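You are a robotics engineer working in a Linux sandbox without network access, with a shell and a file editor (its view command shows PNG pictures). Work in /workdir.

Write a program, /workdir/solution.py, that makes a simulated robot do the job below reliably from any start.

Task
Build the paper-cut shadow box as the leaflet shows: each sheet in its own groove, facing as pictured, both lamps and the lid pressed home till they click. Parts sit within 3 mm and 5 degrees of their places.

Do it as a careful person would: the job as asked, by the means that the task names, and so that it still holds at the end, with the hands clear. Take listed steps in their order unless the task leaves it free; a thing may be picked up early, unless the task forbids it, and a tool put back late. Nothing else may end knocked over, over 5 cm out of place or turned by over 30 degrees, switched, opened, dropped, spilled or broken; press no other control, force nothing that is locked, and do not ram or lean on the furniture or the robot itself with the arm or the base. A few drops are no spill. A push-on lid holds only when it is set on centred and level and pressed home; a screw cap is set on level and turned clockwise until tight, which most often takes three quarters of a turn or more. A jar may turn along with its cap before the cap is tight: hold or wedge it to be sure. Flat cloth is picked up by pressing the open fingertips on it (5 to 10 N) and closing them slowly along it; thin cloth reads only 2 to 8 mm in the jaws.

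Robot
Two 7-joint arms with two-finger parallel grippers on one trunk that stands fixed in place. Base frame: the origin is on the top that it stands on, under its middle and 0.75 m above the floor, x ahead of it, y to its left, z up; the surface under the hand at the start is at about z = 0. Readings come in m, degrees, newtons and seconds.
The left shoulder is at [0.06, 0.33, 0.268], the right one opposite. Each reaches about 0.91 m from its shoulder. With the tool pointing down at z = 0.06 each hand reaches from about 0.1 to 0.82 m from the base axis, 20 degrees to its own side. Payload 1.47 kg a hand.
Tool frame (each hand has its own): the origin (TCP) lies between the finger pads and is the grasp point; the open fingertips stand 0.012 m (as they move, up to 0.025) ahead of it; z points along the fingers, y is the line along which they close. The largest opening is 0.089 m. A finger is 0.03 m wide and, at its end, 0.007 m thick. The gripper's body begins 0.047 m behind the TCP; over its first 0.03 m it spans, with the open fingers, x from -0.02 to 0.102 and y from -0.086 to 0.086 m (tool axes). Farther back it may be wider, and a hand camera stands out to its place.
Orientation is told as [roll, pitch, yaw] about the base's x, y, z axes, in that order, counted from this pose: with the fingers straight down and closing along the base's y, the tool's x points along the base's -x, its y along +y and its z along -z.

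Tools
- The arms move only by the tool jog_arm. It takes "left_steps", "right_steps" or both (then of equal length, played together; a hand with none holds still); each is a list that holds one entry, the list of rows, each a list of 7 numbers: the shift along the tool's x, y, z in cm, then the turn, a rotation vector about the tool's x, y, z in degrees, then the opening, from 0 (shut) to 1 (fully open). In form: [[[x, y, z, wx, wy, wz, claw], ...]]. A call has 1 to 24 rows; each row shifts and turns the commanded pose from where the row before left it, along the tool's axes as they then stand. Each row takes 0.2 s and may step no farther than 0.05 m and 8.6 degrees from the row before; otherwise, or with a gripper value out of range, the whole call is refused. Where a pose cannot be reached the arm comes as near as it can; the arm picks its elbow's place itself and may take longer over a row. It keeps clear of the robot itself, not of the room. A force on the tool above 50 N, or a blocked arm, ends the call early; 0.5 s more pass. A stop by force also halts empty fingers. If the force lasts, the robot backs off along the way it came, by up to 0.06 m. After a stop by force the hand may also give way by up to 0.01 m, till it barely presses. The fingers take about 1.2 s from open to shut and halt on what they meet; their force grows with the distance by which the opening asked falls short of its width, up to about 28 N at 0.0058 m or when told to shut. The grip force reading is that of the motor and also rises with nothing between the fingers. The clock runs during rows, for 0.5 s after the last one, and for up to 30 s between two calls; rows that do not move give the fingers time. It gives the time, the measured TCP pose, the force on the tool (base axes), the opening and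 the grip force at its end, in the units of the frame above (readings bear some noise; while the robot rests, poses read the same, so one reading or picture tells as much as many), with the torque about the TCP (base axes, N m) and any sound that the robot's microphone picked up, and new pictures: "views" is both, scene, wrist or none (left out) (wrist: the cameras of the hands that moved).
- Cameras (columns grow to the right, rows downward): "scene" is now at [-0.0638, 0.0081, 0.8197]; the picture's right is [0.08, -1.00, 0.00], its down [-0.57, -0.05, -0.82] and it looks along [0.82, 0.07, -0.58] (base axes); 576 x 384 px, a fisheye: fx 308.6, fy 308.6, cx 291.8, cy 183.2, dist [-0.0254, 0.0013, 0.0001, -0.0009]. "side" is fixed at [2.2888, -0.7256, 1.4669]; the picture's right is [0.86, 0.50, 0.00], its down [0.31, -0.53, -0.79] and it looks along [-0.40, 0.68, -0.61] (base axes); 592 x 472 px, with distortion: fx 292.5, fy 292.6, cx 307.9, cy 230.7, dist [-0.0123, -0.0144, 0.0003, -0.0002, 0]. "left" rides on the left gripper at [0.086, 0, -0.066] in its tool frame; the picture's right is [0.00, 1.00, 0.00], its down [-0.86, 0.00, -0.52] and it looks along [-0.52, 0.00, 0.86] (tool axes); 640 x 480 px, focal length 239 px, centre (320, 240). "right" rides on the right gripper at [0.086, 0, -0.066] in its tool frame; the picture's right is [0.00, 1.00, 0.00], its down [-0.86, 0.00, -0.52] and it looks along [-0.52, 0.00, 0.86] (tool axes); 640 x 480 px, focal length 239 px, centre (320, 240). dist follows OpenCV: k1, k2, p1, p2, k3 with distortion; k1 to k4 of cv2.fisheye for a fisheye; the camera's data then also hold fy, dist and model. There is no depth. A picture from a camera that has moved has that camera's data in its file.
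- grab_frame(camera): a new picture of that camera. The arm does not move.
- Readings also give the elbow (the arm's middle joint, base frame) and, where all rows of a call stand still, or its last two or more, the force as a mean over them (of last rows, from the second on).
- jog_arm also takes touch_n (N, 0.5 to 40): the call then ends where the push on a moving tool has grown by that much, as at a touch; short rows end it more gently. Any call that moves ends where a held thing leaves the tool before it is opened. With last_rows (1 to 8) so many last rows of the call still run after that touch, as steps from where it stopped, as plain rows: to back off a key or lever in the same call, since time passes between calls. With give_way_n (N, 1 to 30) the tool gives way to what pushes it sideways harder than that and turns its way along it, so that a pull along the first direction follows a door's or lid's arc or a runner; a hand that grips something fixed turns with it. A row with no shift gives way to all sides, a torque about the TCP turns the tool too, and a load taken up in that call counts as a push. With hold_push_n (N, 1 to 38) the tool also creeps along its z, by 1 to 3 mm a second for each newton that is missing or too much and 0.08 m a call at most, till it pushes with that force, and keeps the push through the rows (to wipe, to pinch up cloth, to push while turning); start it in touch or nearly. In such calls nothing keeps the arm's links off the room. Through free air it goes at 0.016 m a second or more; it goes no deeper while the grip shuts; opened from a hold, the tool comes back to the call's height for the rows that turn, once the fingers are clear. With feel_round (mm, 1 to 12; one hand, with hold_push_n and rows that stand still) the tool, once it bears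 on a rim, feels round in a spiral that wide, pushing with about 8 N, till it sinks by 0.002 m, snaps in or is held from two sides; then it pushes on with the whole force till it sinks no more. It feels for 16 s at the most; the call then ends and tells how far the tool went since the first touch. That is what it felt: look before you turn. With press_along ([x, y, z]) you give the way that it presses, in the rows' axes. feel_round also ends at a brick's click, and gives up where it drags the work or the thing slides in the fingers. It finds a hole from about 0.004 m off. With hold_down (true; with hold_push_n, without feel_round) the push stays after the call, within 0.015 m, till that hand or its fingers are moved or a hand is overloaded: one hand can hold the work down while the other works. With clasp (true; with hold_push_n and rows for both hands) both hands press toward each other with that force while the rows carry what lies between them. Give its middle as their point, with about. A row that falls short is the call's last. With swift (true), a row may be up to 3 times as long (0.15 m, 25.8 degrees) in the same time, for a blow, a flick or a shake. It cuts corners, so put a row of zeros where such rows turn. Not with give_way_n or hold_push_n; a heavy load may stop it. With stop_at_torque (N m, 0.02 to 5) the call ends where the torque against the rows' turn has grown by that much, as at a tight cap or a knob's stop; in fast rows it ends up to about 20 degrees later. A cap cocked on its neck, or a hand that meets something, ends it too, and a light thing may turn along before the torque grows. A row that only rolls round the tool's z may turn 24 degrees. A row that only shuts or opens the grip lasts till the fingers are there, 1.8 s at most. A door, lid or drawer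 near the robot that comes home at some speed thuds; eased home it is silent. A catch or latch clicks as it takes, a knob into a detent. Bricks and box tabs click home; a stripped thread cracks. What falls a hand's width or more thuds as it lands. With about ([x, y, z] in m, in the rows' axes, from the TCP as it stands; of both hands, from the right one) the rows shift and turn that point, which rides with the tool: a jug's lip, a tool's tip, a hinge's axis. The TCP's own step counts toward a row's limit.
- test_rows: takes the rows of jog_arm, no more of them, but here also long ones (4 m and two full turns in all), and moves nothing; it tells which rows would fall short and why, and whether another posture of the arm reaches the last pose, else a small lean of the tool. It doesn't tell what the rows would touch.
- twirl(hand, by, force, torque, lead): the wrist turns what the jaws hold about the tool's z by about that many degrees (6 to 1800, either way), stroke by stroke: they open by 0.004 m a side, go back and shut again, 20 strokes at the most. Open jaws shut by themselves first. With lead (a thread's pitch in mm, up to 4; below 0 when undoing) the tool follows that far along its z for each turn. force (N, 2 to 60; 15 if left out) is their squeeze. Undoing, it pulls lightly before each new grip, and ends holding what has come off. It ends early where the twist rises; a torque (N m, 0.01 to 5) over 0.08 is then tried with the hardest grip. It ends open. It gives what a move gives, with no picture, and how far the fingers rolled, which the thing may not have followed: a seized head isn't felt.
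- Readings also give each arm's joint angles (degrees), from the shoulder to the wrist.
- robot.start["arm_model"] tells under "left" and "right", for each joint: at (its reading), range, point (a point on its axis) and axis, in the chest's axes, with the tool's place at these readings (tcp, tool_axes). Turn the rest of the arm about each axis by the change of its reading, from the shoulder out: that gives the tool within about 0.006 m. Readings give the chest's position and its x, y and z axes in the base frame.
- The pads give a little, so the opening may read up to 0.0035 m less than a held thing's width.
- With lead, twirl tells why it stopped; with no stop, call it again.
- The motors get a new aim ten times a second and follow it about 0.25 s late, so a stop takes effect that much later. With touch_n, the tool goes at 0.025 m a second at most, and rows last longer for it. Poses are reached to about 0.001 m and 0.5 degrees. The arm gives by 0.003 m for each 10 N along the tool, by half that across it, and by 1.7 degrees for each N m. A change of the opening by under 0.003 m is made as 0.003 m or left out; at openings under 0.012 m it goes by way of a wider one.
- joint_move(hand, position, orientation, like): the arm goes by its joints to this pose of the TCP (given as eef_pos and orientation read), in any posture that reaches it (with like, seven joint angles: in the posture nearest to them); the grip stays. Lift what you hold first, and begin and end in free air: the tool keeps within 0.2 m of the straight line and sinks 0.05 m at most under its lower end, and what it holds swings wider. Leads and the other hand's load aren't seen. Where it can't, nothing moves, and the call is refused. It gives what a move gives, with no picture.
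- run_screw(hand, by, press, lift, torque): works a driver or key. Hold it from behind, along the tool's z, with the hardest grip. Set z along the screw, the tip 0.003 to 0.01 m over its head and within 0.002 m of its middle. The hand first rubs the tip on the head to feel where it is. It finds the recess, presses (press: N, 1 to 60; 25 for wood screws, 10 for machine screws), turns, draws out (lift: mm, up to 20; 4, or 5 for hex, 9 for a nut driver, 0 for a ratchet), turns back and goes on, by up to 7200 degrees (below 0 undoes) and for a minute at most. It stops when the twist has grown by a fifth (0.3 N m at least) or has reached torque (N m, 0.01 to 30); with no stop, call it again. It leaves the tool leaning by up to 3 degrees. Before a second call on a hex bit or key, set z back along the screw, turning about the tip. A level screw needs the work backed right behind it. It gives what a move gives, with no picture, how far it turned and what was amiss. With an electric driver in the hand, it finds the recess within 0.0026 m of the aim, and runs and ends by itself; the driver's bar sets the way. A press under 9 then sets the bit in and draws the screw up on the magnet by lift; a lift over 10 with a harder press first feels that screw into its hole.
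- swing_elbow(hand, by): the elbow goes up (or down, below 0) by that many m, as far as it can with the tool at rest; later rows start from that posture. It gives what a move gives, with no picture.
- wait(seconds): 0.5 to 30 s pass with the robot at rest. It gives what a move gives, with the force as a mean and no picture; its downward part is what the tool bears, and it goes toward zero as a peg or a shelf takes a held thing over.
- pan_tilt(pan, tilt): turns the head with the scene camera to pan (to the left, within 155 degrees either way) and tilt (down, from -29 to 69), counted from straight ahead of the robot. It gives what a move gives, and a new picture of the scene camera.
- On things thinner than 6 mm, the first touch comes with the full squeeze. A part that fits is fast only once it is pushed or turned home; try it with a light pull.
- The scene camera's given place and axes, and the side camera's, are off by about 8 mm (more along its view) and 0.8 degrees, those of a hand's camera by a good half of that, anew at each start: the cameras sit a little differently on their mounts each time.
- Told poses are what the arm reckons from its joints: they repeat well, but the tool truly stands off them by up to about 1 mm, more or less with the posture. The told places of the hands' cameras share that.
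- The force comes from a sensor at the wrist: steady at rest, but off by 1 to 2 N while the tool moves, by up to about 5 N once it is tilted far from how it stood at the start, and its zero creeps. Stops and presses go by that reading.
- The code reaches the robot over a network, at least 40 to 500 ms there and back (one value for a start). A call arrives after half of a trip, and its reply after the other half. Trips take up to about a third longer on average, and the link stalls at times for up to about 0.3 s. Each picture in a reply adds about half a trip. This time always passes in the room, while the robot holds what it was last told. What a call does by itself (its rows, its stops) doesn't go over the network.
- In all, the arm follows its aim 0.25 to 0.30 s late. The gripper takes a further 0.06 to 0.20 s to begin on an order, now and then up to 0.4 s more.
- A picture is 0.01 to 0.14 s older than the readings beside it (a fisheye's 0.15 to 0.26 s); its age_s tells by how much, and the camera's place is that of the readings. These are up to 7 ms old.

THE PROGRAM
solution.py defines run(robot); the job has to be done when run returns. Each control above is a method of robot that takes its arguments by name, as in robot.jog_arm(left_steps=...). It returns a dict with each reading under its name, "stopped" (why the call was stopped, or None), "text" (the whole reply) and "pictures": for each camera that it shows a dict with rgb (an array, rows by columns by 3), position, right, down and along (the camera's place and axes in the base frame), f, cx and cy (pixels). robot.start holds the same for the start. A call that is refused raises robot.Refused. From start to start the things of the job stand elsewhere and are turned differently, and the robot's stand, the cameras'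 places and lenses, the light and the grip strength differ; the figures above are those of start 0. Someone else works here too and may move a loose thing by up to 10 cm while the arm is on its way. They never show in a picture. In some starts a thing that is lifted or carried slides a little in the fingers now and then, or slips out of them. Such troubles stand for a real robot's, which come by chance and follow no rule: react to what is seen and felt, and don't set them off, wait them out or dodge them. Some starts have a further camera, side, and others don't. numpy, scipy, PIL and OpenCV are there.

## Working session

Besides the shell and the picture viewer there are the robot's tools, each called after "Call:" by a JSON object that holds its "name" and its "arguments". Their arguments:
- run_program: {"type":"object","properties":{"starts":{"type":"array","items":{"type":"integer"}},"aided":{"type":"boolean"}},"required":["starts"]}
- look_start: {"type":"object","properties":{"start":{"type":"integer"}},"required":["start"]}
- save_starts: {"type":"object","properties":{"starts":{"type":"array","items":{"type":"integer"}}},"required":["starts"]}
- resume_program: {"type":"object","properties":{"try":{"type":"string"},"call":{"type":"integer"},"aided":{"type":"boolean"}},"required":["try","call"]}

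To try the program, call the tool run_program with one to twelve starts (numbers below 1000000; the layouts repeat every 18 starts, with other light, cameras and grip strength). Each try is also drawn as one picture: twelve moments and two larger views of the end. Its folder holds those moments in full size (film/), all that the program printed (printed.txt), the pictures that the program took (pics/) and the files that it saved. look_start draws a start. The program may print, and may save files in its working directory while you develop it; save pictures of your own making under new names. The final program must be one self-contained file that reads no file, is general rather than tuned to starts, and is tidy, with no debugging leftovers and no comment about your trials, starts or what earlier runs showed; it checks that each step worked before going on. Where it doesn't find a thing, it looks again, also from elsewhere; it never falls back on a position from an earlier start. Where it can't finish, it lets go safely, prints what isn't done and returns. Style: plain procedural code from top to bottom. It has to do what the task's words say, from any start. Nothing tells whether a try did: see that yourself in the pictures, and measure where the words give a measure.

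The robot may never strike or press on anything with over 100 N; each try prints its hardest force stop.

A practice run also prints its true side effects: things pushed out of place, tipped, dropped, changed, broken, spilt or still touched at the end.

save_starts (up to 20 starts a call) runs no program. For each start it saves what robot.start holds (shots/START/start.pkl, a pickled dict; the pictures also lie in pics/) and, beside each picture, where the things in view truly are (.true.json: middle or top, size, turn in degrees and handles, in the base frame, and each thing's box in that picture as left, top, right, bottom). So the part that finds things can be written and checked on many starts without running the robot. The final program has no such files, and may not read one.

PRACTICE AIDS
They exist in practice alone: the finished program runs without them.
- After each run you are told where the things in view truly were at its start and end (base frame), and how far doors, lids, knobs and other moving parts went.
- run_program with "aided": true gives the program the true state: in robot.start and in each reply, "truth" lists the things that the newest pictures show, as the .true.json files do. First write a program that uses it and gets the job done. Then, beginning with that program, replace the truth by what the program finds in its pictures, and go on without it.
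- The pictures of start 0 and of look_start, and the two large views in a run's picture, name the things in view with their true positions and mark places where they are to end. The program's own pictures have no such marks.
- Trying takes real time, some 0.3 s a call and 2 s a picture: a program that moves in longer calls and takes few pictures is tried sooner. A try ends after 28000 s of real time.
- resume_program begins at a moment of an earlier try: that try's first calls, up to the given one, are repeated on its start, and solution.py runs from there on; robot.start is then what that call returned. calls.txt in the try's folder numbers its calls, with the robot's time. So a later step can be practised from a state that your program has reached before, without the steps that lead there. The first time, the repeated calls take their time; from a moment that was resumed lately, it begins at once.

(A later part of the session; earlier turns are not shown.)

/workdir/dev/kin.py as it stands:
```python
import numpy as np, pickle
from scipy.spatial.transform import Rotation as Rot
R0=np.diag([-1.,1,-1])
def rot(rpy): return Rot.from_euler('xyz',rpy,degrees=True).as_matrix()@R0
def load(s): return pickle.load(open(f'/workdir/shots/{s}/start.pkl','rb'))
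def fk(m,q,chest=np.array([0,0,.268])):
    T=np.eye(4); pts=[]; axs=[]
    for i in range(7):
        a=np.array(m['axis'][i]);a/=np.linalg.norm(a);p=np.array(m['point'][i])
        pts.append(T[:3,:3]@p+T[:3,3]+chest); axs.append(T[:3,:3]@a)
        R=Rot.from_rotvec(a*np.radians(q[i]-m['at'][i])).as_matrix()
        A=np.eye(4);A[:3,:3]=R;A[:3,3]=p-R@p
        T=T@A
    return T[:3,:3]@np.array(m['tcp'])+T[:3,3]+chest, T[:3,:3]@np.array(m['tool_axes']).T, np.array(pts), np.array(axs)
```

View /workdir/view/a.jpg

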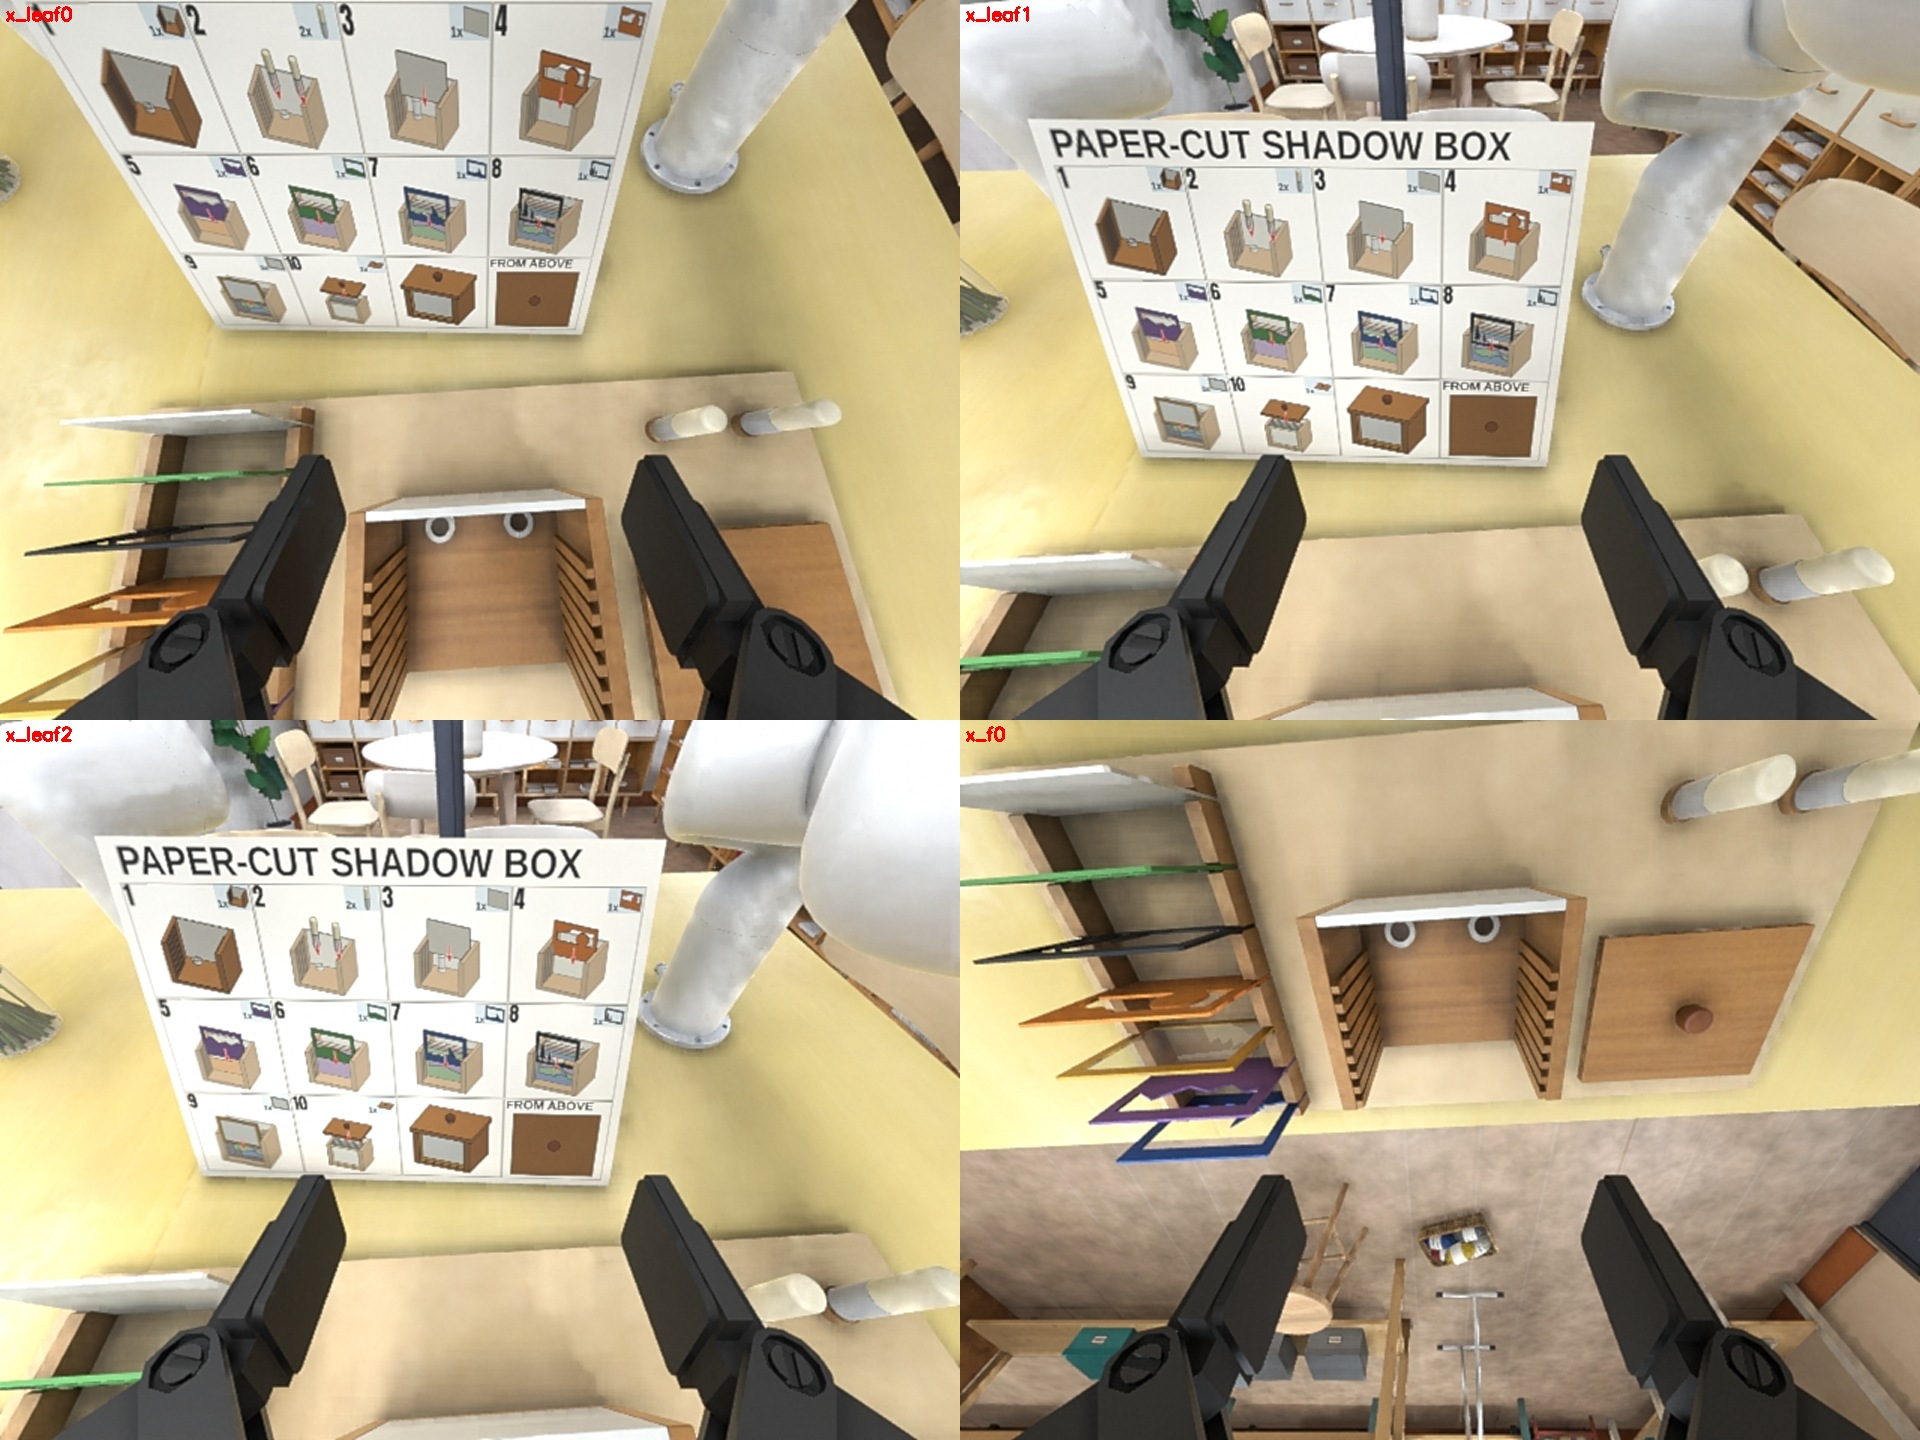

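View /workdir/view/b.jpg

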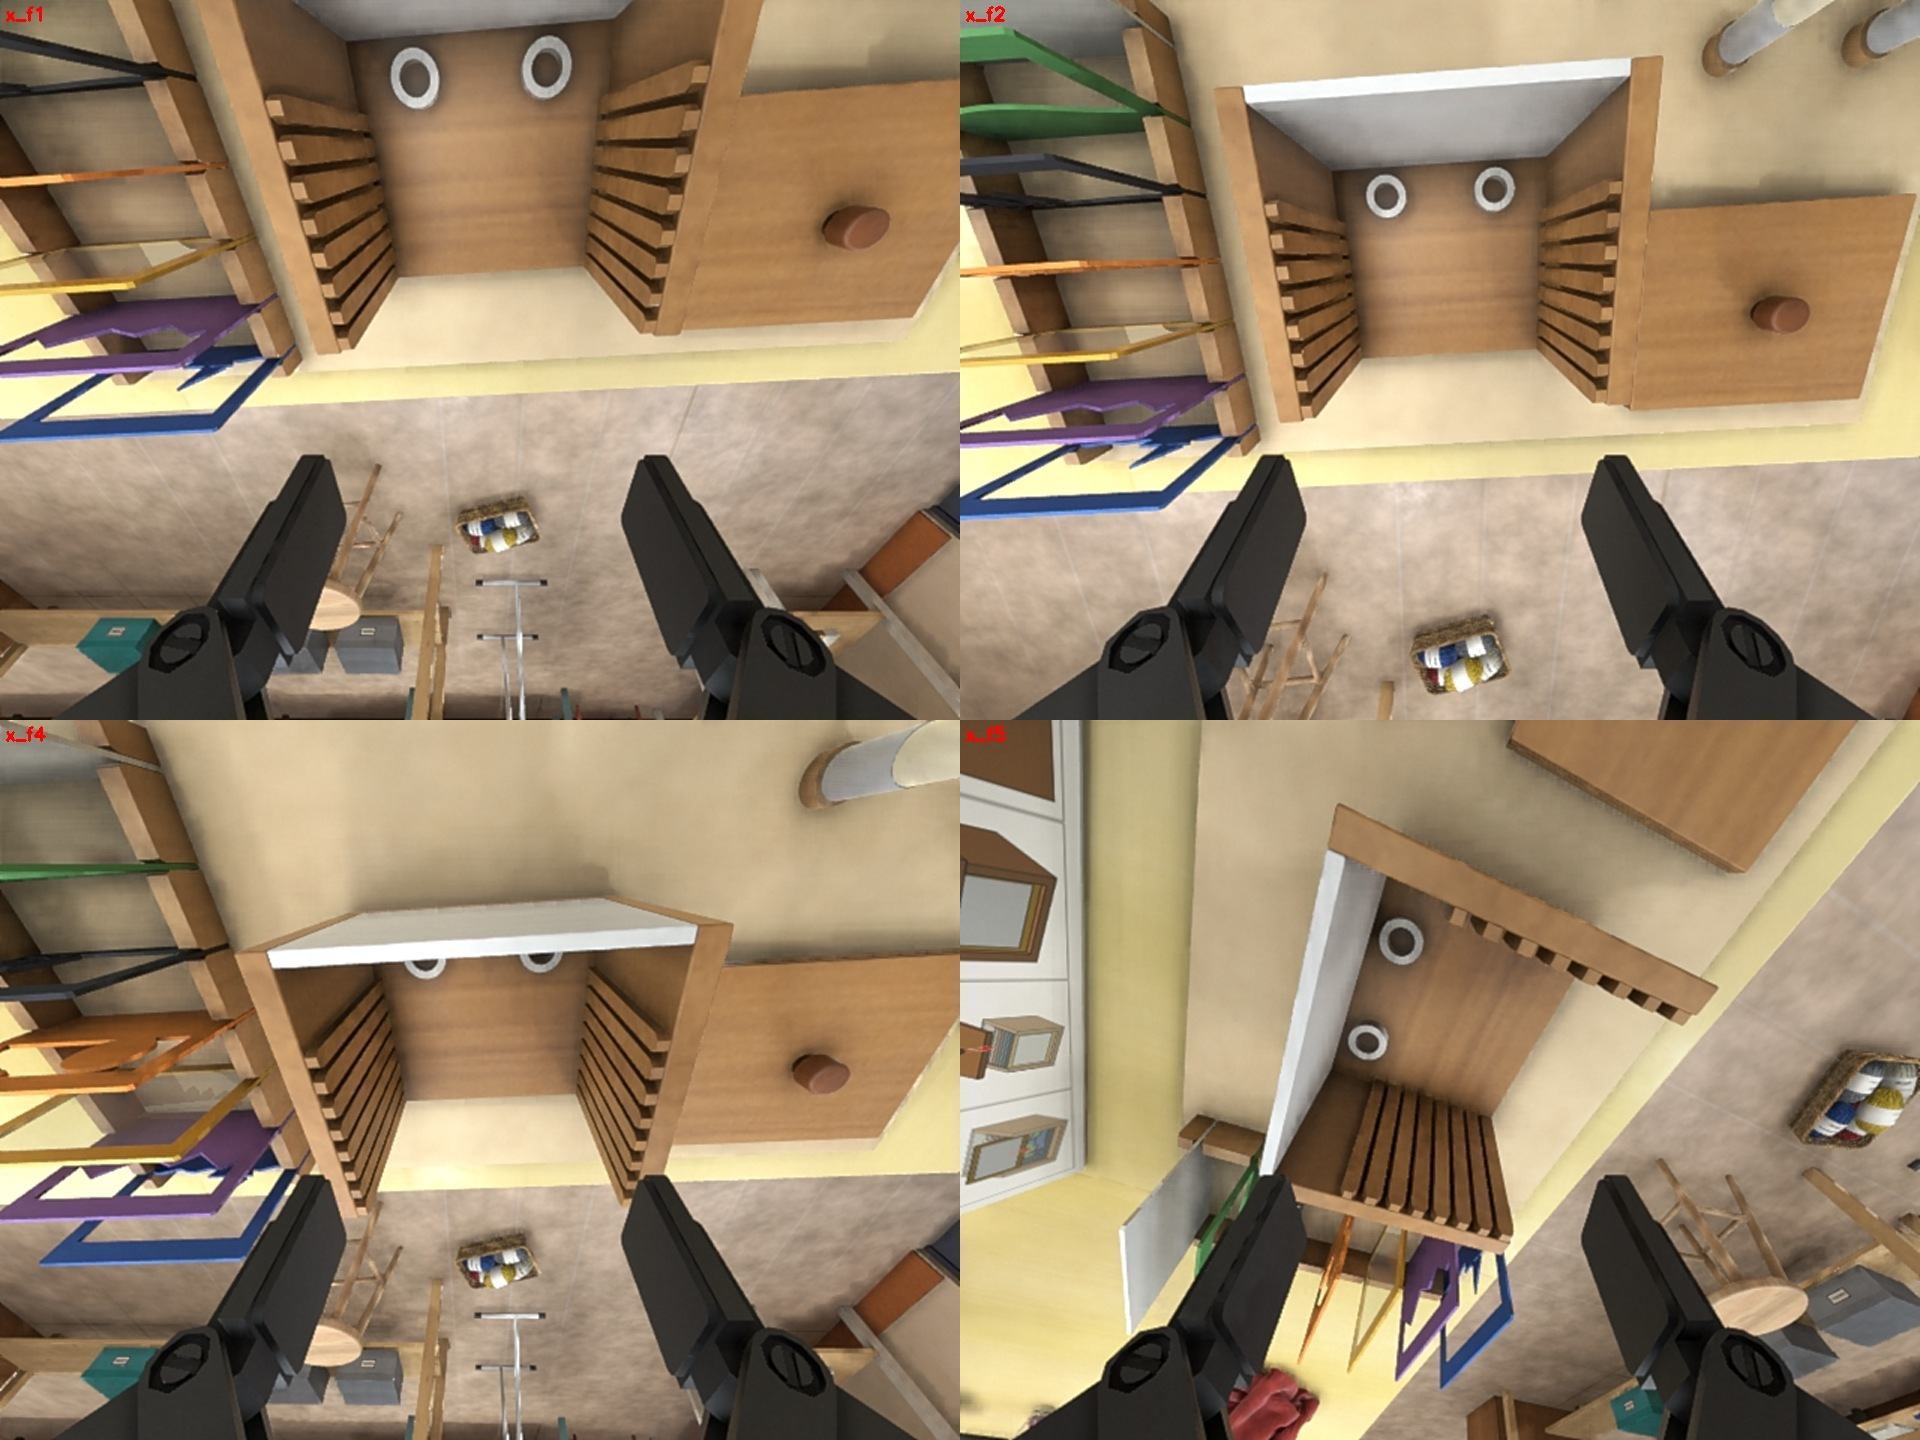

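View /workdir/view/c.jpg

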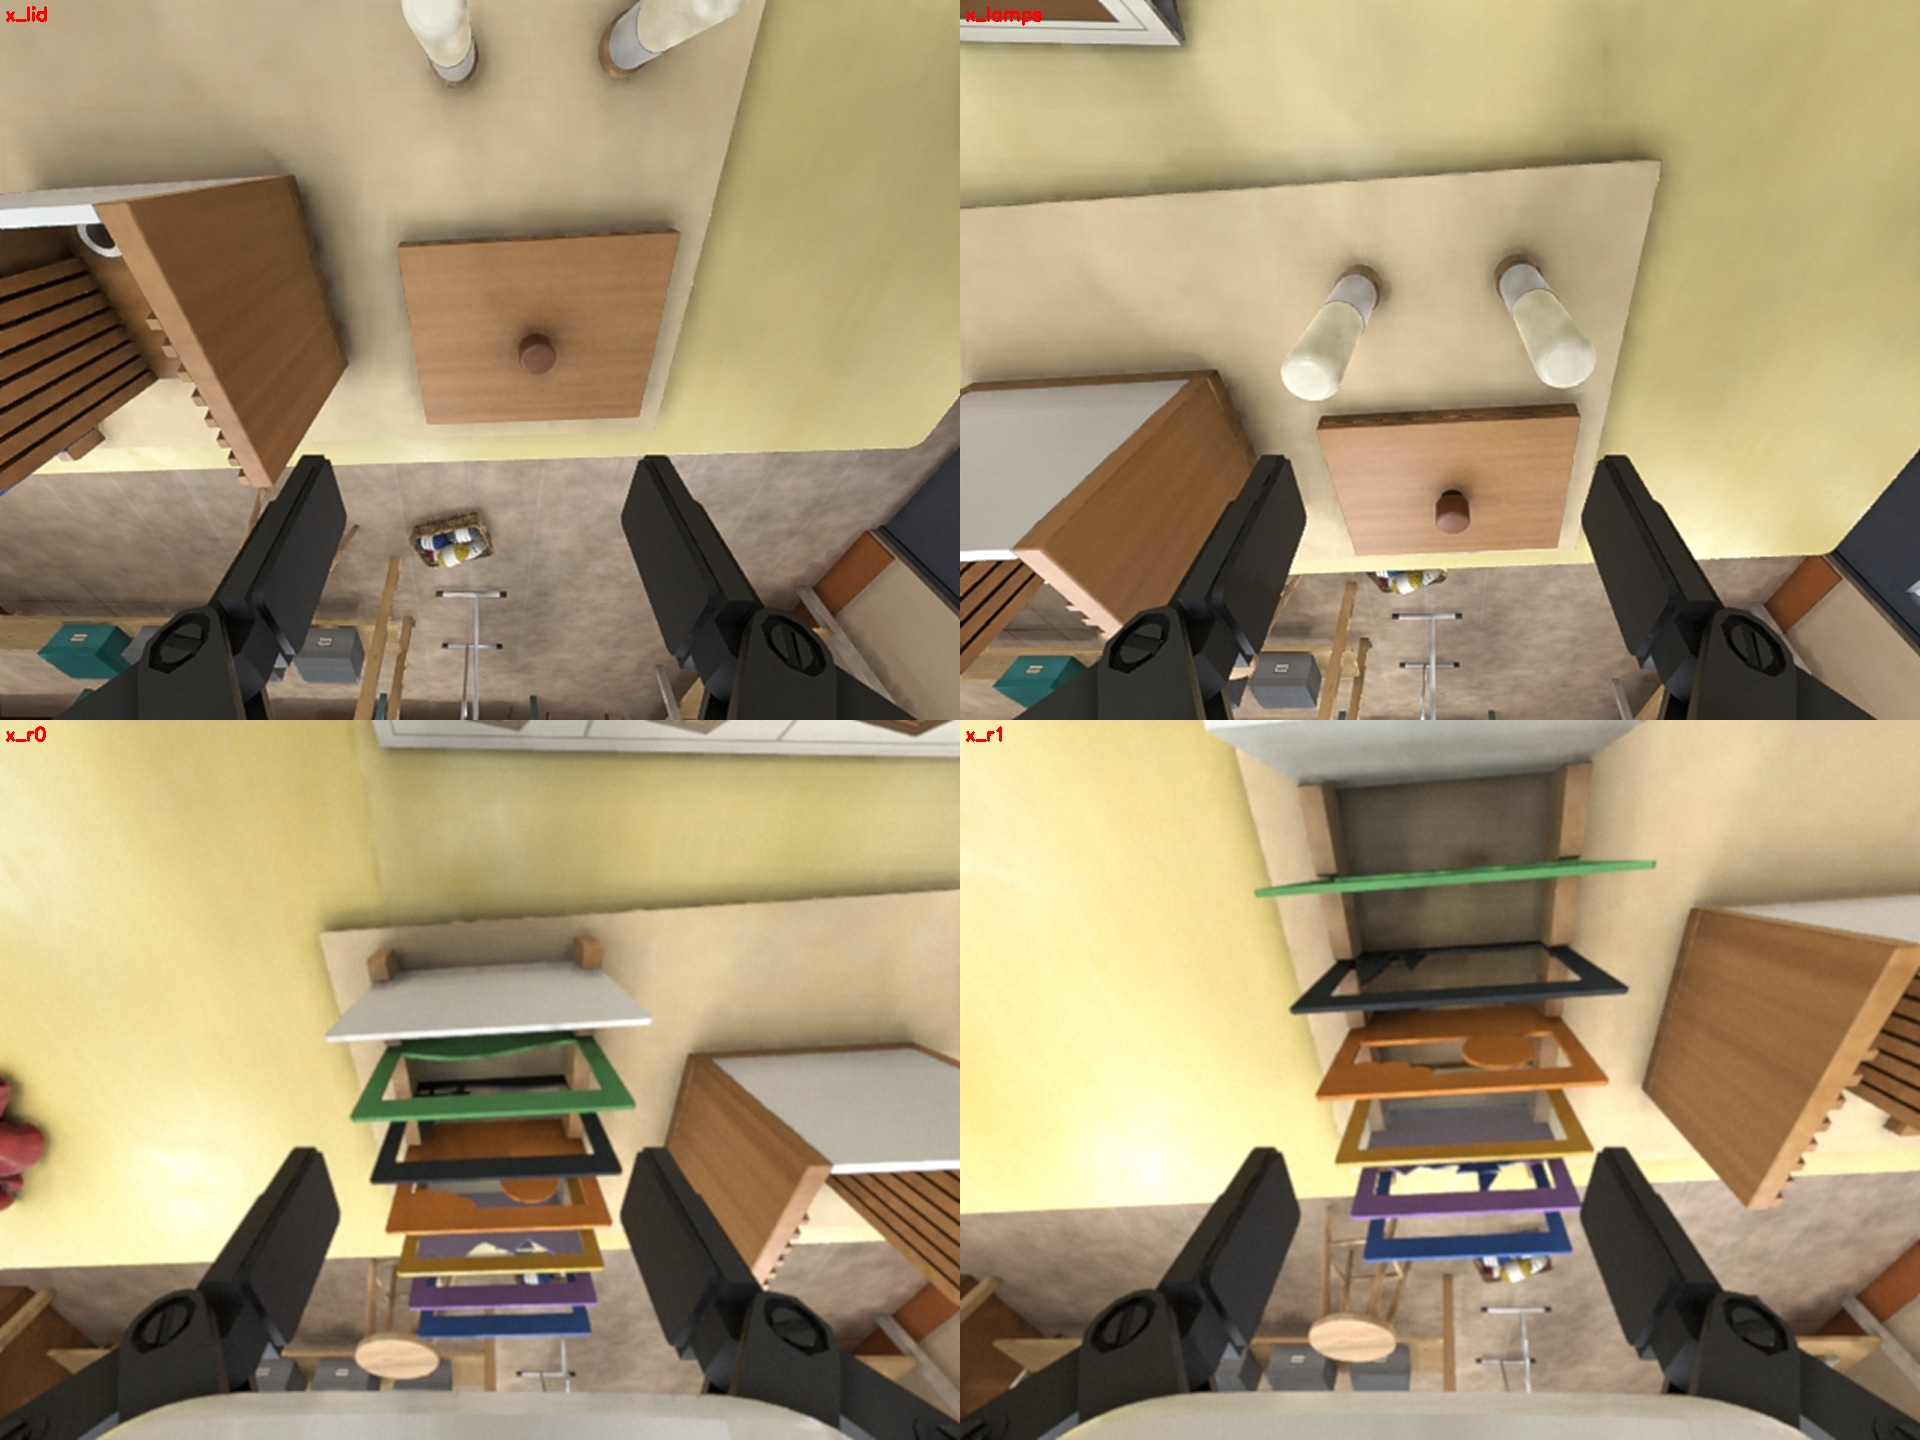

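```bash
cd /workdir; R=runs/002_start4; python3 -c "
import cv2,numpy as np,glob
fs=sorted(glob.glob('$R/film/*.png'))
a=cv2.imread(fs[0]); print(a.shape)
ims=[]
for f in fs:
    b=cv2.imread(f); c=cv2.resize(b[190:330,160:440],None,fx=2,fy=2,interpolation=cv2.INTER_CUBIC); cv2.putText(c,f[-10:],(5,20),0,.6,(0,0,255),2); ims.append(c)
    sh=cv2.phaseCorrelate(a[225:290,215:330,1].astype('f4'),b[225:290,215:330,1].astype('f4')); print(f,sh)
cv2.imwrite('view/a.jpg',np.vstack([np.hstack(ims[i:i+3]) for i in range(0,12,3)]))
im=cv2.imread('$R/x_leaf0.png')[0:230,20:450]
cv2.imwrite('view/b.jpg',cv2.resize(im,None,fx=4,fy=4,interpolation=cv2.INTER_LANCZOS4),[1,95])
"
```

```text
(400, 640, 3)
runs/002_start4/film/00_0s.png ((0.0, 0.0), 1.0)
runs/002_start4/film/01_6s.png ((-0.05844123203387852, -0.115717391592419), 0.8661625773818404)
runs/002_start4/film/02_6s.png ((-0.05844123203387852, -0.115717391592419), 0.8661625773818404)
runs/002_start4/film/03_12s.png ((-0.08588429727396374, -0.08629183802541718), 0.8887570909879826)
runs/002_start4/film/04_19s.png ((-0.08901826746720332, -0.10287617396180337), 0.8857717573090836)
runs/002_start4/film/05_19s.png ((-0.08901826746720332, -0.10287617396180337), 0.8857717573090836)
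runs/002_start4/film/06_24s.png ((-0.0922873508557629, -0.10759482458100678), 0.8801931476151502)
runs/002_start4/film/07_24s.png ((-0.0922873508557629, -0.10759482458100678), 0.8801931476151502)
runs/002_start4/film/08_31s.png ((-0.08689220964393485, -0.09324347583662984), 0.8899738786397157)
runs/002_start4/film/09_36s.png ((-0.05320563430582581, -0.17659746577301405), 0.7668844770502161)
runs/002_start4/film/10_36s.png ((-0.05320563430582581, -0.17659746577301405), 0.7668844770502161)
runs/002_start4/film/11_37s.png ((0.08062107366185245, -0.21202549808083404), 0.7967335157924228)
```

View /workdir/view/b.jpg

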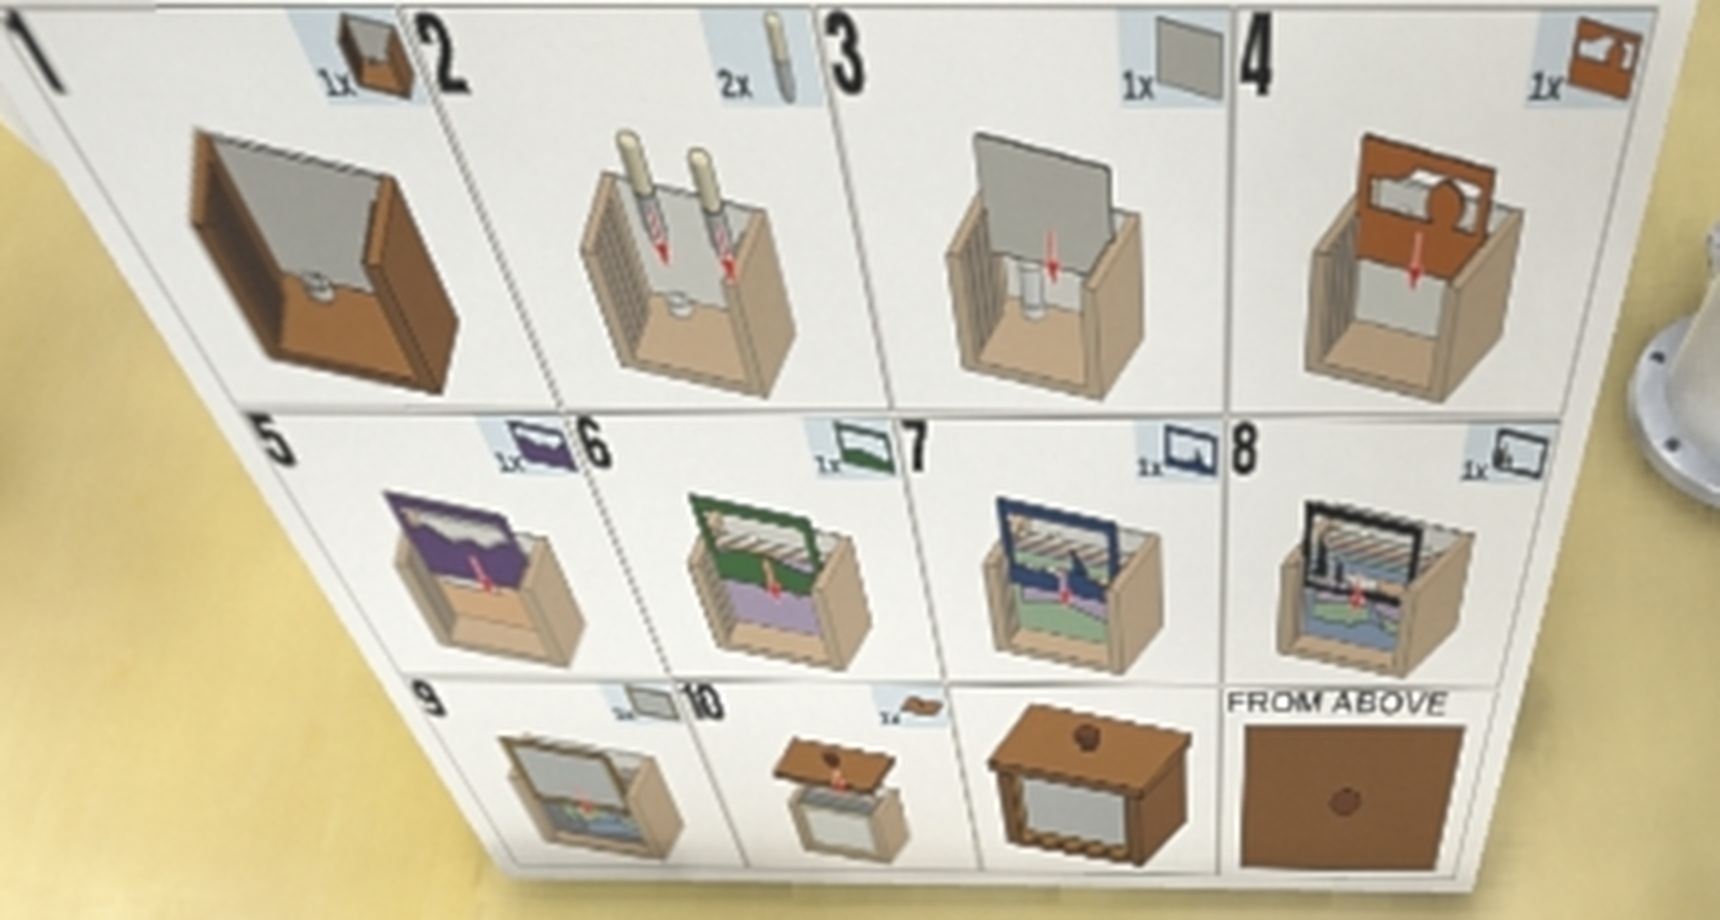

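```bash
cd /workdir; cat >> dev/kin.py <<'EOF'

def rodr(a,t):
    K=np.array([[0,-a[2],a[1]],[a[2],0,-a[0]],[-a[1],a[0],0]])
    return np.eye(3)+np.sin(t)*K+(1-np.cos(t))*K@K
class Arm:
    def __init__(s,m):
        s.m=m; s.ax=np.array(m['axis']); s.ax/=np.linalg.norm(s.ax,axis=1)[:,None]
        s.pt=np.array(m['point'])+[0,0,.268]; s.at=np.array(m['at']); s.tcp=np.array(m['tcp'])+[0,0,.268]; s.R=np.array(m['tool_axes']).T
        s.lo,s.hi=np.array(m['range']).T
    def fk(s,q):
        R=np.eye(3);t=np.zeros(3);P=[];A=[]
        for i in range(7):
            P.append(R@s.pt[i]+t);A.append(R@s.ax[i])
            Ri=rodr(s.ax[i],np.radians(q[i]-s.at[i]))
            t=t+R@(s.pt[i]-Ri@s.pt[i]);R=R@Ri
        return R@s.tcp+t,R@s.R,np.array(P),np.array(A)
    def ik(s,p,R,q0,fix3=True,it=60):
        q=np.array(q0,float)
        for _ in range(it):
            pp,RR,P,A=s.fk(q)
            e=np.r_[p-pp,0.3*Rot.from_matrix(R@RR.T).as_rotvec()]
            if np.linalg.norm(e)<1e-5: break
            J=np.vstack([np.cross(A,pp-P).T,0.3*A.T])
            if fix3: J[:,2]=0
            dq=np.degrees(J.T@np.linalg.solve(J@J.T+(1e-5+0.02*np.linalg.norm(e)**1)*np.eye(6)*0.1,e))
            dq*=min(1,20/np.abs(dq).max())
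            q=q+dq
            q[:6]=np.clip(q[:6],s.lo[:6],s.hi[:6]); q[6]=(q[6]+180)%360-180
        return q,np.linalg.norm(e)
EOF
cat > dev/reach.py <<'EOF'
import sys; sys.path.insert(0,'dev')
from kin import *
np.set_printoptions(precision=0,suppress=True,linewidth=200)
d=load(0); A=Arm(d['arm_model']['right'])
n=np.array([np.cos(np.radians(3)),np.sin(np.radians(3)),0]);w=np.array([-n[1],n[0],0]);z=np.array([0,0,1.])
for bx,by in [(.5,.05),(.55,.05),(.6,.05),(.6,-.05),(.65,0),(.65,-.1)]:
  print('board',bx,by)
  B=np.array([bx,by,0])
  for phi,u in [(0,0),(15,-.02),(30,-.03),(45,-.04)]:
    R=Rot.from_rotvec(n*np.radians(phi)).as_matrix()@rot([0,0,-87])
    out=[]
    for nm,c in [('white',B-.134*n-.24*w),('blue',B+.136*n-.24*w),('g0',B+(.01-.012)*n),('g4',B+(.01+.036)*n),('g6',B+(.01+.06)*n)]:
        for zz in ([.113,.15,.245] if nm in('white','blue') else [.125,.25]):
            q,e=A.ik(c+u*w+zz*z,R,[20,20,0,80,0,70,-90])
            out.append(f'{nm}@{zz}:'+(f'{q[1]:.0f}/{q[3]:.0f}/{q[6]:.0f}' if e<1e-3 else f'X{e*1000:.0f}'))
    print('  ',phi,u,' '.join(out))
EOF
python3 dev/reach.py
```

```text
board 0.5 0.05
   0 0 white@0.113:-13/152/-70 white@0.15:-18/149/-70 white@0.245:-25/138/-70 blue@0.113:33/91/-79 blue@0.15:30/89/-79 blue@0.245:27/78/-79 g0@0.125:27/98/-52 g0@0.25:21/86/-52 g4@0.125:34/87/-55 g4@0.25:30/73/-55 g6@0.125:38/80/-56 g6@0.25:35/65/-56
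   15 -0.02 white@0.113:-15/155/-98 white@0.15:-21/153/-95 white@0.245:-28/142/-90 blue@0.113:31/94/-96 blue@0.15:29/92/-95 blue@0.245:25/83/-91 g0@0.125:20/111/-71 g0@0.25:12/101/-65 g4@0.125:27/100/-72 g4@0.25:20/90/-67 g6@0.125:31/94/-72 g6@0.25:25/83/-67
   30 -0.03 white@0.113:-13/154/-122 white@0.15:-18/152/-117 white@0.245:-27/144/-107 blue@0.113:33/94/-112 blue@0.15:30/92/-109 blue@0.245:25/84/-102 g0@0.125:18/118/-96 g0@0.25:7/111/-82 g4@0.125:25/107/-94 g4@0.25:16/100/-83 g6@0.125:28/101/-94 g6@0.25:20/94/-82
   45 -0.04 white@0.113:-6/151/-140 white@0.15:-12/150/-134 white@0.245:-22/144/-122 blue@0.113:37/91/-123 blue@0.15:34/90/-120 blue@0.245:28/85/-112 g0@0.125:18/120/-119 g0@0.25:6/117/-102 g4@0.125:25/110/-116 g4@0.25:14/106/-101 g6@0.125:29/105/-114 g6@0.25:18/101/-100
board 0.55 0.05
   0 0 white@0.113:-4/143/-73 white@0.15:-9/140/-73 white@0.245:-15/130/-73 blue@0.113:43/74/-80 blue@0.15:41/71/-80 blue@0.245:40/57/-80 g0@0.125:34/87/-55 g0@0.25:30/73/-55 g4@0.125:43/72/-57 g4@0.25:42/54/-57 g6@0.125:49/62/-59 g6@0.25:52/36/-59
   15 -0.02 white@0.113:-6/145/-100 white@0.15:-11/143/-97 white@0.245:-18/134/-91 blue@0.113:42/78/-95 blue@0.15:39/75/-93 blue@0.245:37/63/-90 g0@0.125:27/100/-72 g0@0.25:20/90/-67 g4@0.125:35/87/-73 g4@0.25:30/75/-68 g6@0.125:40/80/-73 g6@0.25:35/67/-68
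   30 -0.03 white@0.113:-4/144/-122 white@0.15:-8/143/-117 white@0.245:-17/135/-108 blue@0.113:43/77/-108 blue@0.15:41/76/-106 blue@0.245:37/66/-99 g0@0.125:25/107/-95 g0@0.25:16/100/-83 g4@0.125:32/95/-93 g4@0.25:25/87/-82 g6@0.125:37/88/-92 g6@0.25:29/80/-82
   45 -0.04 white@0.113:3/141/-138 white@0.15:-3/141/-133 white@0.245:-12/135/-122 blue@0.113:47/74/-118 blue@0.15:45/73/-115 blue@0.245:40/67/-108 g0@0.125:25/110/-116 g0@0.25:14/106/-101 g4@0.125:32/99/-113 g4@0.25:23/94/-99 g6@0.125:36/92/-111 g6@0.25:27/87/-98
board 0.6 0.05
   0 0 white@0.113:4/133/-75 white@0.15:0/131/-75 white@0.245:-6/121/-75 blue@0.113:58/47/-81 blue@0.15:59/41/-81 blue@0.245:X17 g0@0.125:43/72/-58 g0@0.25:42/54/-58 g4@0.125:56/49/-60 g4@0.25:X15 g6@0.125:X4 g6@0.25:X31
   15 -0.02 white@0.113:3/135/-100 white@0.15:-1/133/-98 white@0.245:-8/125/-92 blue@0.113:55/54/-92 blue@0.15:54/50/-91 blue@0.245:X7 g0@0.125:35/87/-73 g0@0.25:30/75/-68 g4@0.125:45/71/-73 g4@0.25:42/55/-68 g6@0.125:51/60/-73 g6@0.25:53/37/-67
   30 -0.03 white@0.113:5/134/-121 white@0.15:1/133/-117 white@0.245:-7/126/-108 blue@0.113:57/54/-103 blue@0.15:55/51/-101 blue@0.245:60/27/-92 g0@0.125:33/95/-93 g0@0.25:25/87/-83 g4@0.125:41/80/-90 g4@0.25:35/71/-81 g6@0.125:46/72/-89 g6@0.25:42/60/-80
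   45 -0.04 white@0.113:10/131/-136 white@0.15:6/131/-131 white@0.245:-3/125/-121 blue@0.113:62/50/-111 blue@0.15:59/48/-108 blue@0.245:61/32/-98 g0@0.125:33/98/-113 g0@0.25:23/94/-99 g4@0.125:41/85/-108 g4@0.25:33/80/-96 g6@0.125:46/77/-106 g6@0.25:38/71/-94
board 0.6 -0.05
   0 0 white@0.113:1/137/-88 white@0.15:-3/135/-88 white@0.245:-10/125/-88 blue@0.113:53/57/-89 blue@0.15:52/53/-89 blue@0.245:X5 g0@0.125:32/90/-66 g0@0.25:27/77/-66 g4@0.125:41/75/-67 g4@0.25:39/58/-67 g6@0.125:47/65/-68 g6@0.25:48/43/-68
   15 -0.02 white@0.113:2/135/-112 white@0.15:-2/133/-110 white@0.245:-9/124/-105 blue@0.113:55/55/-100 blue@0.15:53/51/-99 blue@0.245:X13 g0@0.125:27/99/-83 g0@0.25:21/89/-78 g4@0.125:36/85/-83 g4@0.25:31/73/-78 g6@0.125:41/77/-82 g6@0.25:37/63/-78
   30 -0.03 white@0.113:7/131/-129 white@0.15:3/129/-126 white@0.245:-4/122/-118 blue@0.113:60/48/-108 blue@0.15:59/44/-106 blue@0.245:X14 g0@0.125:27/103/-103 g0@0.25:18/95/-92 g4@0.125:35/90/-100 g4@0.25:28/81/-91 g6@0.125:40/82/-98 g6@0.25:34/72/-90
   45 -0.04 white@0.113:14/125/-140 white@0.15:10/124/-137 white@0.245:2/118/-128 blue@0.113:72/32/-111 blue@0.15:75/21/-106 blue@0.245:X19 g0@0.125:28/104/-119 g0@0.25:18/99/-106 g4@0.125:37/91/-115 g4@0.25:28/86/-104 g6@0.125:41/84/-113 g6@0.25:33/78/-102
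board 0.65 0
   0 0 white@0.113:10/125/-83 white@0.15:7/123/-83 white@0.245:1/113/-83 blue@0.113:X26 blue@0.15:X30 blue@0.245:X49 g0@0.125:47/64/-64 g0@0.25:49/41/-64 g4@0.125:X2 g4@0.25:X29 g6@0.125:X22 g6@0.25:X46
   15 -0.02 white@0.113:10/125/-106 white@0.15:7/123/-103 white@0.245:0/115/-99 blue@0.113:X25 blue@0.15:X28 blue@0.245:X46 g0@0.125:40/79/-78 g0@0.25:36/65/-73 g4@0.125:52/58/-77 g4@0.25:57/30/-72 g6@0.125:62/41/-76 g6@0.25:X19
   30 -0.03 white@0.113:14/123/-123 white@0.15:10/121/-120 white@0.245:3/114/-112 blue@0.113:X31 blue@0.15:X33 blue@0.245:X44 g0@0.125:38/86/-95 g0@0.25:31/76/-86 g4@0.125:48/68/-92 g4@0.25:44/55/-83 g6@0.125:55/56/-90 g6@0.25:56/36/-80
   45 -0.04 white@0.113:19/118/-135 white@0.15:15/117/-132 white@0.245:8/112/-123 blue@0.113:X39 blue@0.15:X42 blue@0.245:X52 g0@0.125:39/88/-112 g0@0.25:30/83/-100 g4@0.125:48/72/-107 g4@0.25:41/65/-96 g6@0.125:55/62/-104 g6@0.25:49/53/-93
board 0.65 -0.1
   0 0 white@0.113:9/126/-95 white@0.15:5/124/-95 white@0.245:-1/115/-95 blue@0.113:X23 blue@0.15:X26 blue@0.245:X44 g0@0.125:37/82/-72 g0@0.25:33/68/-72 g4@0.125:48/63/-73 g4@0.25:51/38/-73 g6@0.125:56/49/-74 g6@0.25:X15
   15 -0.02 white@0.113:12/123/-116 white@0.15:8/121/-114 white@0.245:2/112/-110 blue@0.113:X32 blue@0.15:X36 blue@0.245:X51 g0@0.125:33/89/-88 g0@0.25:28/78/-83 g4@0.125:44/72/-87 g4@0.25:41/57/-82 g6@0.125:50/62/-86 g6@0.25:52/39/-81
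   30 -0.03 white@0.113:17/117/-130 white@0.15:13/115/-127 white@0.245:7/108/-121 blue@0.113:X40 blue@0.15:X47 blue@0.245:X62 g0@0.125:33/92/-104 g0@0.25:26/83/-95 g4@0.125:43/76/-101 g4@0.25:38/65/-92 g6@0.125:49/66/-99 g6@0.25:46/52/-90
   45 -0.04 white@0.113:25/110/-139 white@0.15:21/109/-136 white@0.245:14/102/-128 blue@0.113:X58 blue@0.15:X61 blue@0.245:X74 g0@0.125:36/92/-118 g0@0.25:27/86/-107 g4@0.125:45/76/-113 g4@0.25:38/69/-103 g6@0.125:51/67/-110 g6@0.25:45/58/-100
```

```bash
cd /workdir; cat > dev/base.py <<'EOF'
import numpy as np, pickle, cv2
from scipy.spatial.transform import Rotation as Rot
R0=np.diag([-1.,1,-1])
np.set_printoptions(precision=4,suppress=True,linewidth=200)
def rot(rpy): return Rot.from_euler('xyz',rpy,degrees=True).as_matrix()@R0
def rpy_of(R): return Rot.from_matrix(R@R0).as_euler('xyz',degrees=True)
def about(a,deg): return Rot.from_rotvec(np.array(a,float)*np.radians(deg)).as_matrix()
def tool(yaw,lean=0,side=0): return rot([0,0,yaw])@about([0,1,0],lean)@about([1,0,0],side)
S={}
def init(robot):
    S['robot']=robot; S['r']=robot.start; S['n']=0
    S['claw']={h:min(1,robot.start[h+'_opening']/0.0887) for h in('left','right')}
    S['cmd']={h:pose(h) for h in('left','right')}
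def pose(h):
    r=S['r']; return np.array(r[h+'_eef_pos']),rot(r[h+'_orientation'])
def rows_to(p0,Ra,p1,Rb,claw,step=0.04,turn=8):
    rv=Rot.from_matrix(Ra.T@Rb).as_rotvec()
    n=int(max(1,np.ceil(np.linalg.norm(p1-p0)/step),np.ceil(np.degrees(np.linalg.norm(rv))/turn)))
    rows=[];R=Ra
    for i in range(n):
        rows.append([*(R.T@(p1-p0)/n*100),*np.degrees(rv/n),claw])
        R=R@Rot.from_rotvec(rv/n).as_matrix()
    return [[float(x) for x in r] for r in rows]
def extra():
    return [l for l in S['r']['text'].split('\n') if not l.startswith(('left_','right_','clock','chest','head','left joints','right joints'))]
def brief(h,tag=''):
    r=S['r']; p,R=pose(h); pc,Rc=S['cmd'][h]
    print(tag,'t',r['clock'],r[h+'_eef_pos'],'err',np.round((p-pc)*1000,1),np.round(Rot.from_matrix(R@Rc.T).as_rotvec(degrees=True),1),'F',r[h+'_ft_force'],'T',r[h+'_wrist_torque'],'op',r[h+'_opening'],r[h+'_grasp_force'],'q',np.round(r[h+'_joint angles']).astype(int),extra() or '')
def go(h,p,R=None,claw=None,step=0.04,rest=2,**kw):
    p0,Ra=S['cmd'][h]
    if claw is not None: S['claw'][h]=claw
    Rb=Ra if R is None else R
    p=p0 if p is None else np.array(p,float)
    rows=rows_to(p0,Ra,p,Rb,S['claw'][h],step)+[[0,0,0,0,0,0,S['claw'][h]]]*rest
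    S['cmd'][h]=(p,Rb)
    for i in range(0,len(rows),24):
        S['r']=S['robot'].jog_arm(**{h+'_steps':[rows[i:i+24]]},**kw)
        if S['r']['stopped']: break
    brief(h,f'go {h[0]}')
    if S['r']['stopped']: S['cmd'][h]=pose(h)
    return S['r']
def jm(h,p,R,like=None):
    kw={} if like is None else {'like':[float(x) for x in like]}
    S['r']=S['robot'].joint_move(hand=h,position=[float(x) for x in p],orientation=[float(x) for x in rpy_of(R)],**kw)
    S['cmd'][h]=(np.array(p,float),R); brief(h,f'jm {h[0]}')
def wait(h,t=0.5):
    S['r']=S['robot'].wait(seconds=t); brief(h,'wait')
def snap(h,name):
    r=S['robot'].grab_frame(camera=h)
    pic=r['pictures'][h]
    pickle.dump({'pic':pic,'r':{k:v for k,v in S['r'].items() if k!='pictures'},'truth':r.get('truth')},open(f'x_{name}.pkl','wb'))
    cv2.imwrite(f'x_{name}.png',pic['rgb'][:,:,::-1])
    return r
EOF
cat dev/base.py > solution.py; cat >> solution.py <<'EOF'
def run(robot):
    init(robot)
    F=np.array([0.51,0.051,0]); n=np.array([np.cos(np.radians(3)),np.sin(np.radians(3)),0]);w=np.array([-n[1],n[0],0]);z=np.array([0,0,1.])
    def cam_at(h,c,R): return go(h,c-R@np.array([0.086,0,-0.0664]),R)
    go('right',[0.40,-0.33,0.38]); wait('right'); go('right',None,rest=0)
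    go('left',[0.48,0.1,0.33],tool(3),rest=0); wait('left'); wait('left'); snap('left','L00')
    k=1
    for c,yaw,lean in [((0,0,.33),3,20),((0,0,.27),3,25),((-.06,0,.27),3,0),((0.02,0.03,.27),45,25),((0,0,.27),93,25),((0,0.04,.25),93,20),((0,0.1,.25),93,0),((0,-.03,.25),93,35),((0.04,0.05,.27),135,10),((0.08,0,.27),183,0),((0.1,0,.24),183,-15),((0.0,-0.05,.27),228,0),((0.0,-0.08,.27),273,0),((0.0,-0.10,.24),273,-15)]:
        cam_at('left',F+c[0]*n+c[1]*w+c[2]*z,tool(yaw,lean)); snap('left',f'L{k:02d}'); k+=1
    go('left',[0.5,0.1,0.3],tool(183))
    go('left',[0.45,0.28,0.2],tool(183)); snap('left','lamp0')
    go('left',[0.46,0.28,0.12],tool(183,-30)); snap('left','lamp1')
    go('left',[0.45,0.28,0.2],tool(183))
    go('left',[0.55,0.28,0.15],tool(93,20)); snap('left','lid0')
    go('left',[0.5,0.33,0.3],tool(93,0))
    go('right',[0.45,-0.25,0.33],tool(-40));
    go('right',[0.5,-0.25,0.3],tool(-87,25)); snap('right','R00')
    go('right',[0.5,-0.22,0.2],tool(-87,25)); snap('right','R01')
    go('right',[0.42,-0.22,0.2],tool(-87,25)); snap('right','R02')
    go('right',[0.6,-0.22,0.2],tool(-87,25)); snap('right','R03')
    go('right',[0.52,0.02,0.25],tool(-87,25)); snap('right','R04')
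    go('right',[0.52,0.02,0.17],tool(-87,25)); snap('right','R05')
    go('right',None,claw=0.2,rest=6); snap('right','R06')
    go('right',None,claw=0.0,rest=6); snap('right','R07')
EOF
```

```text
(no output)
```

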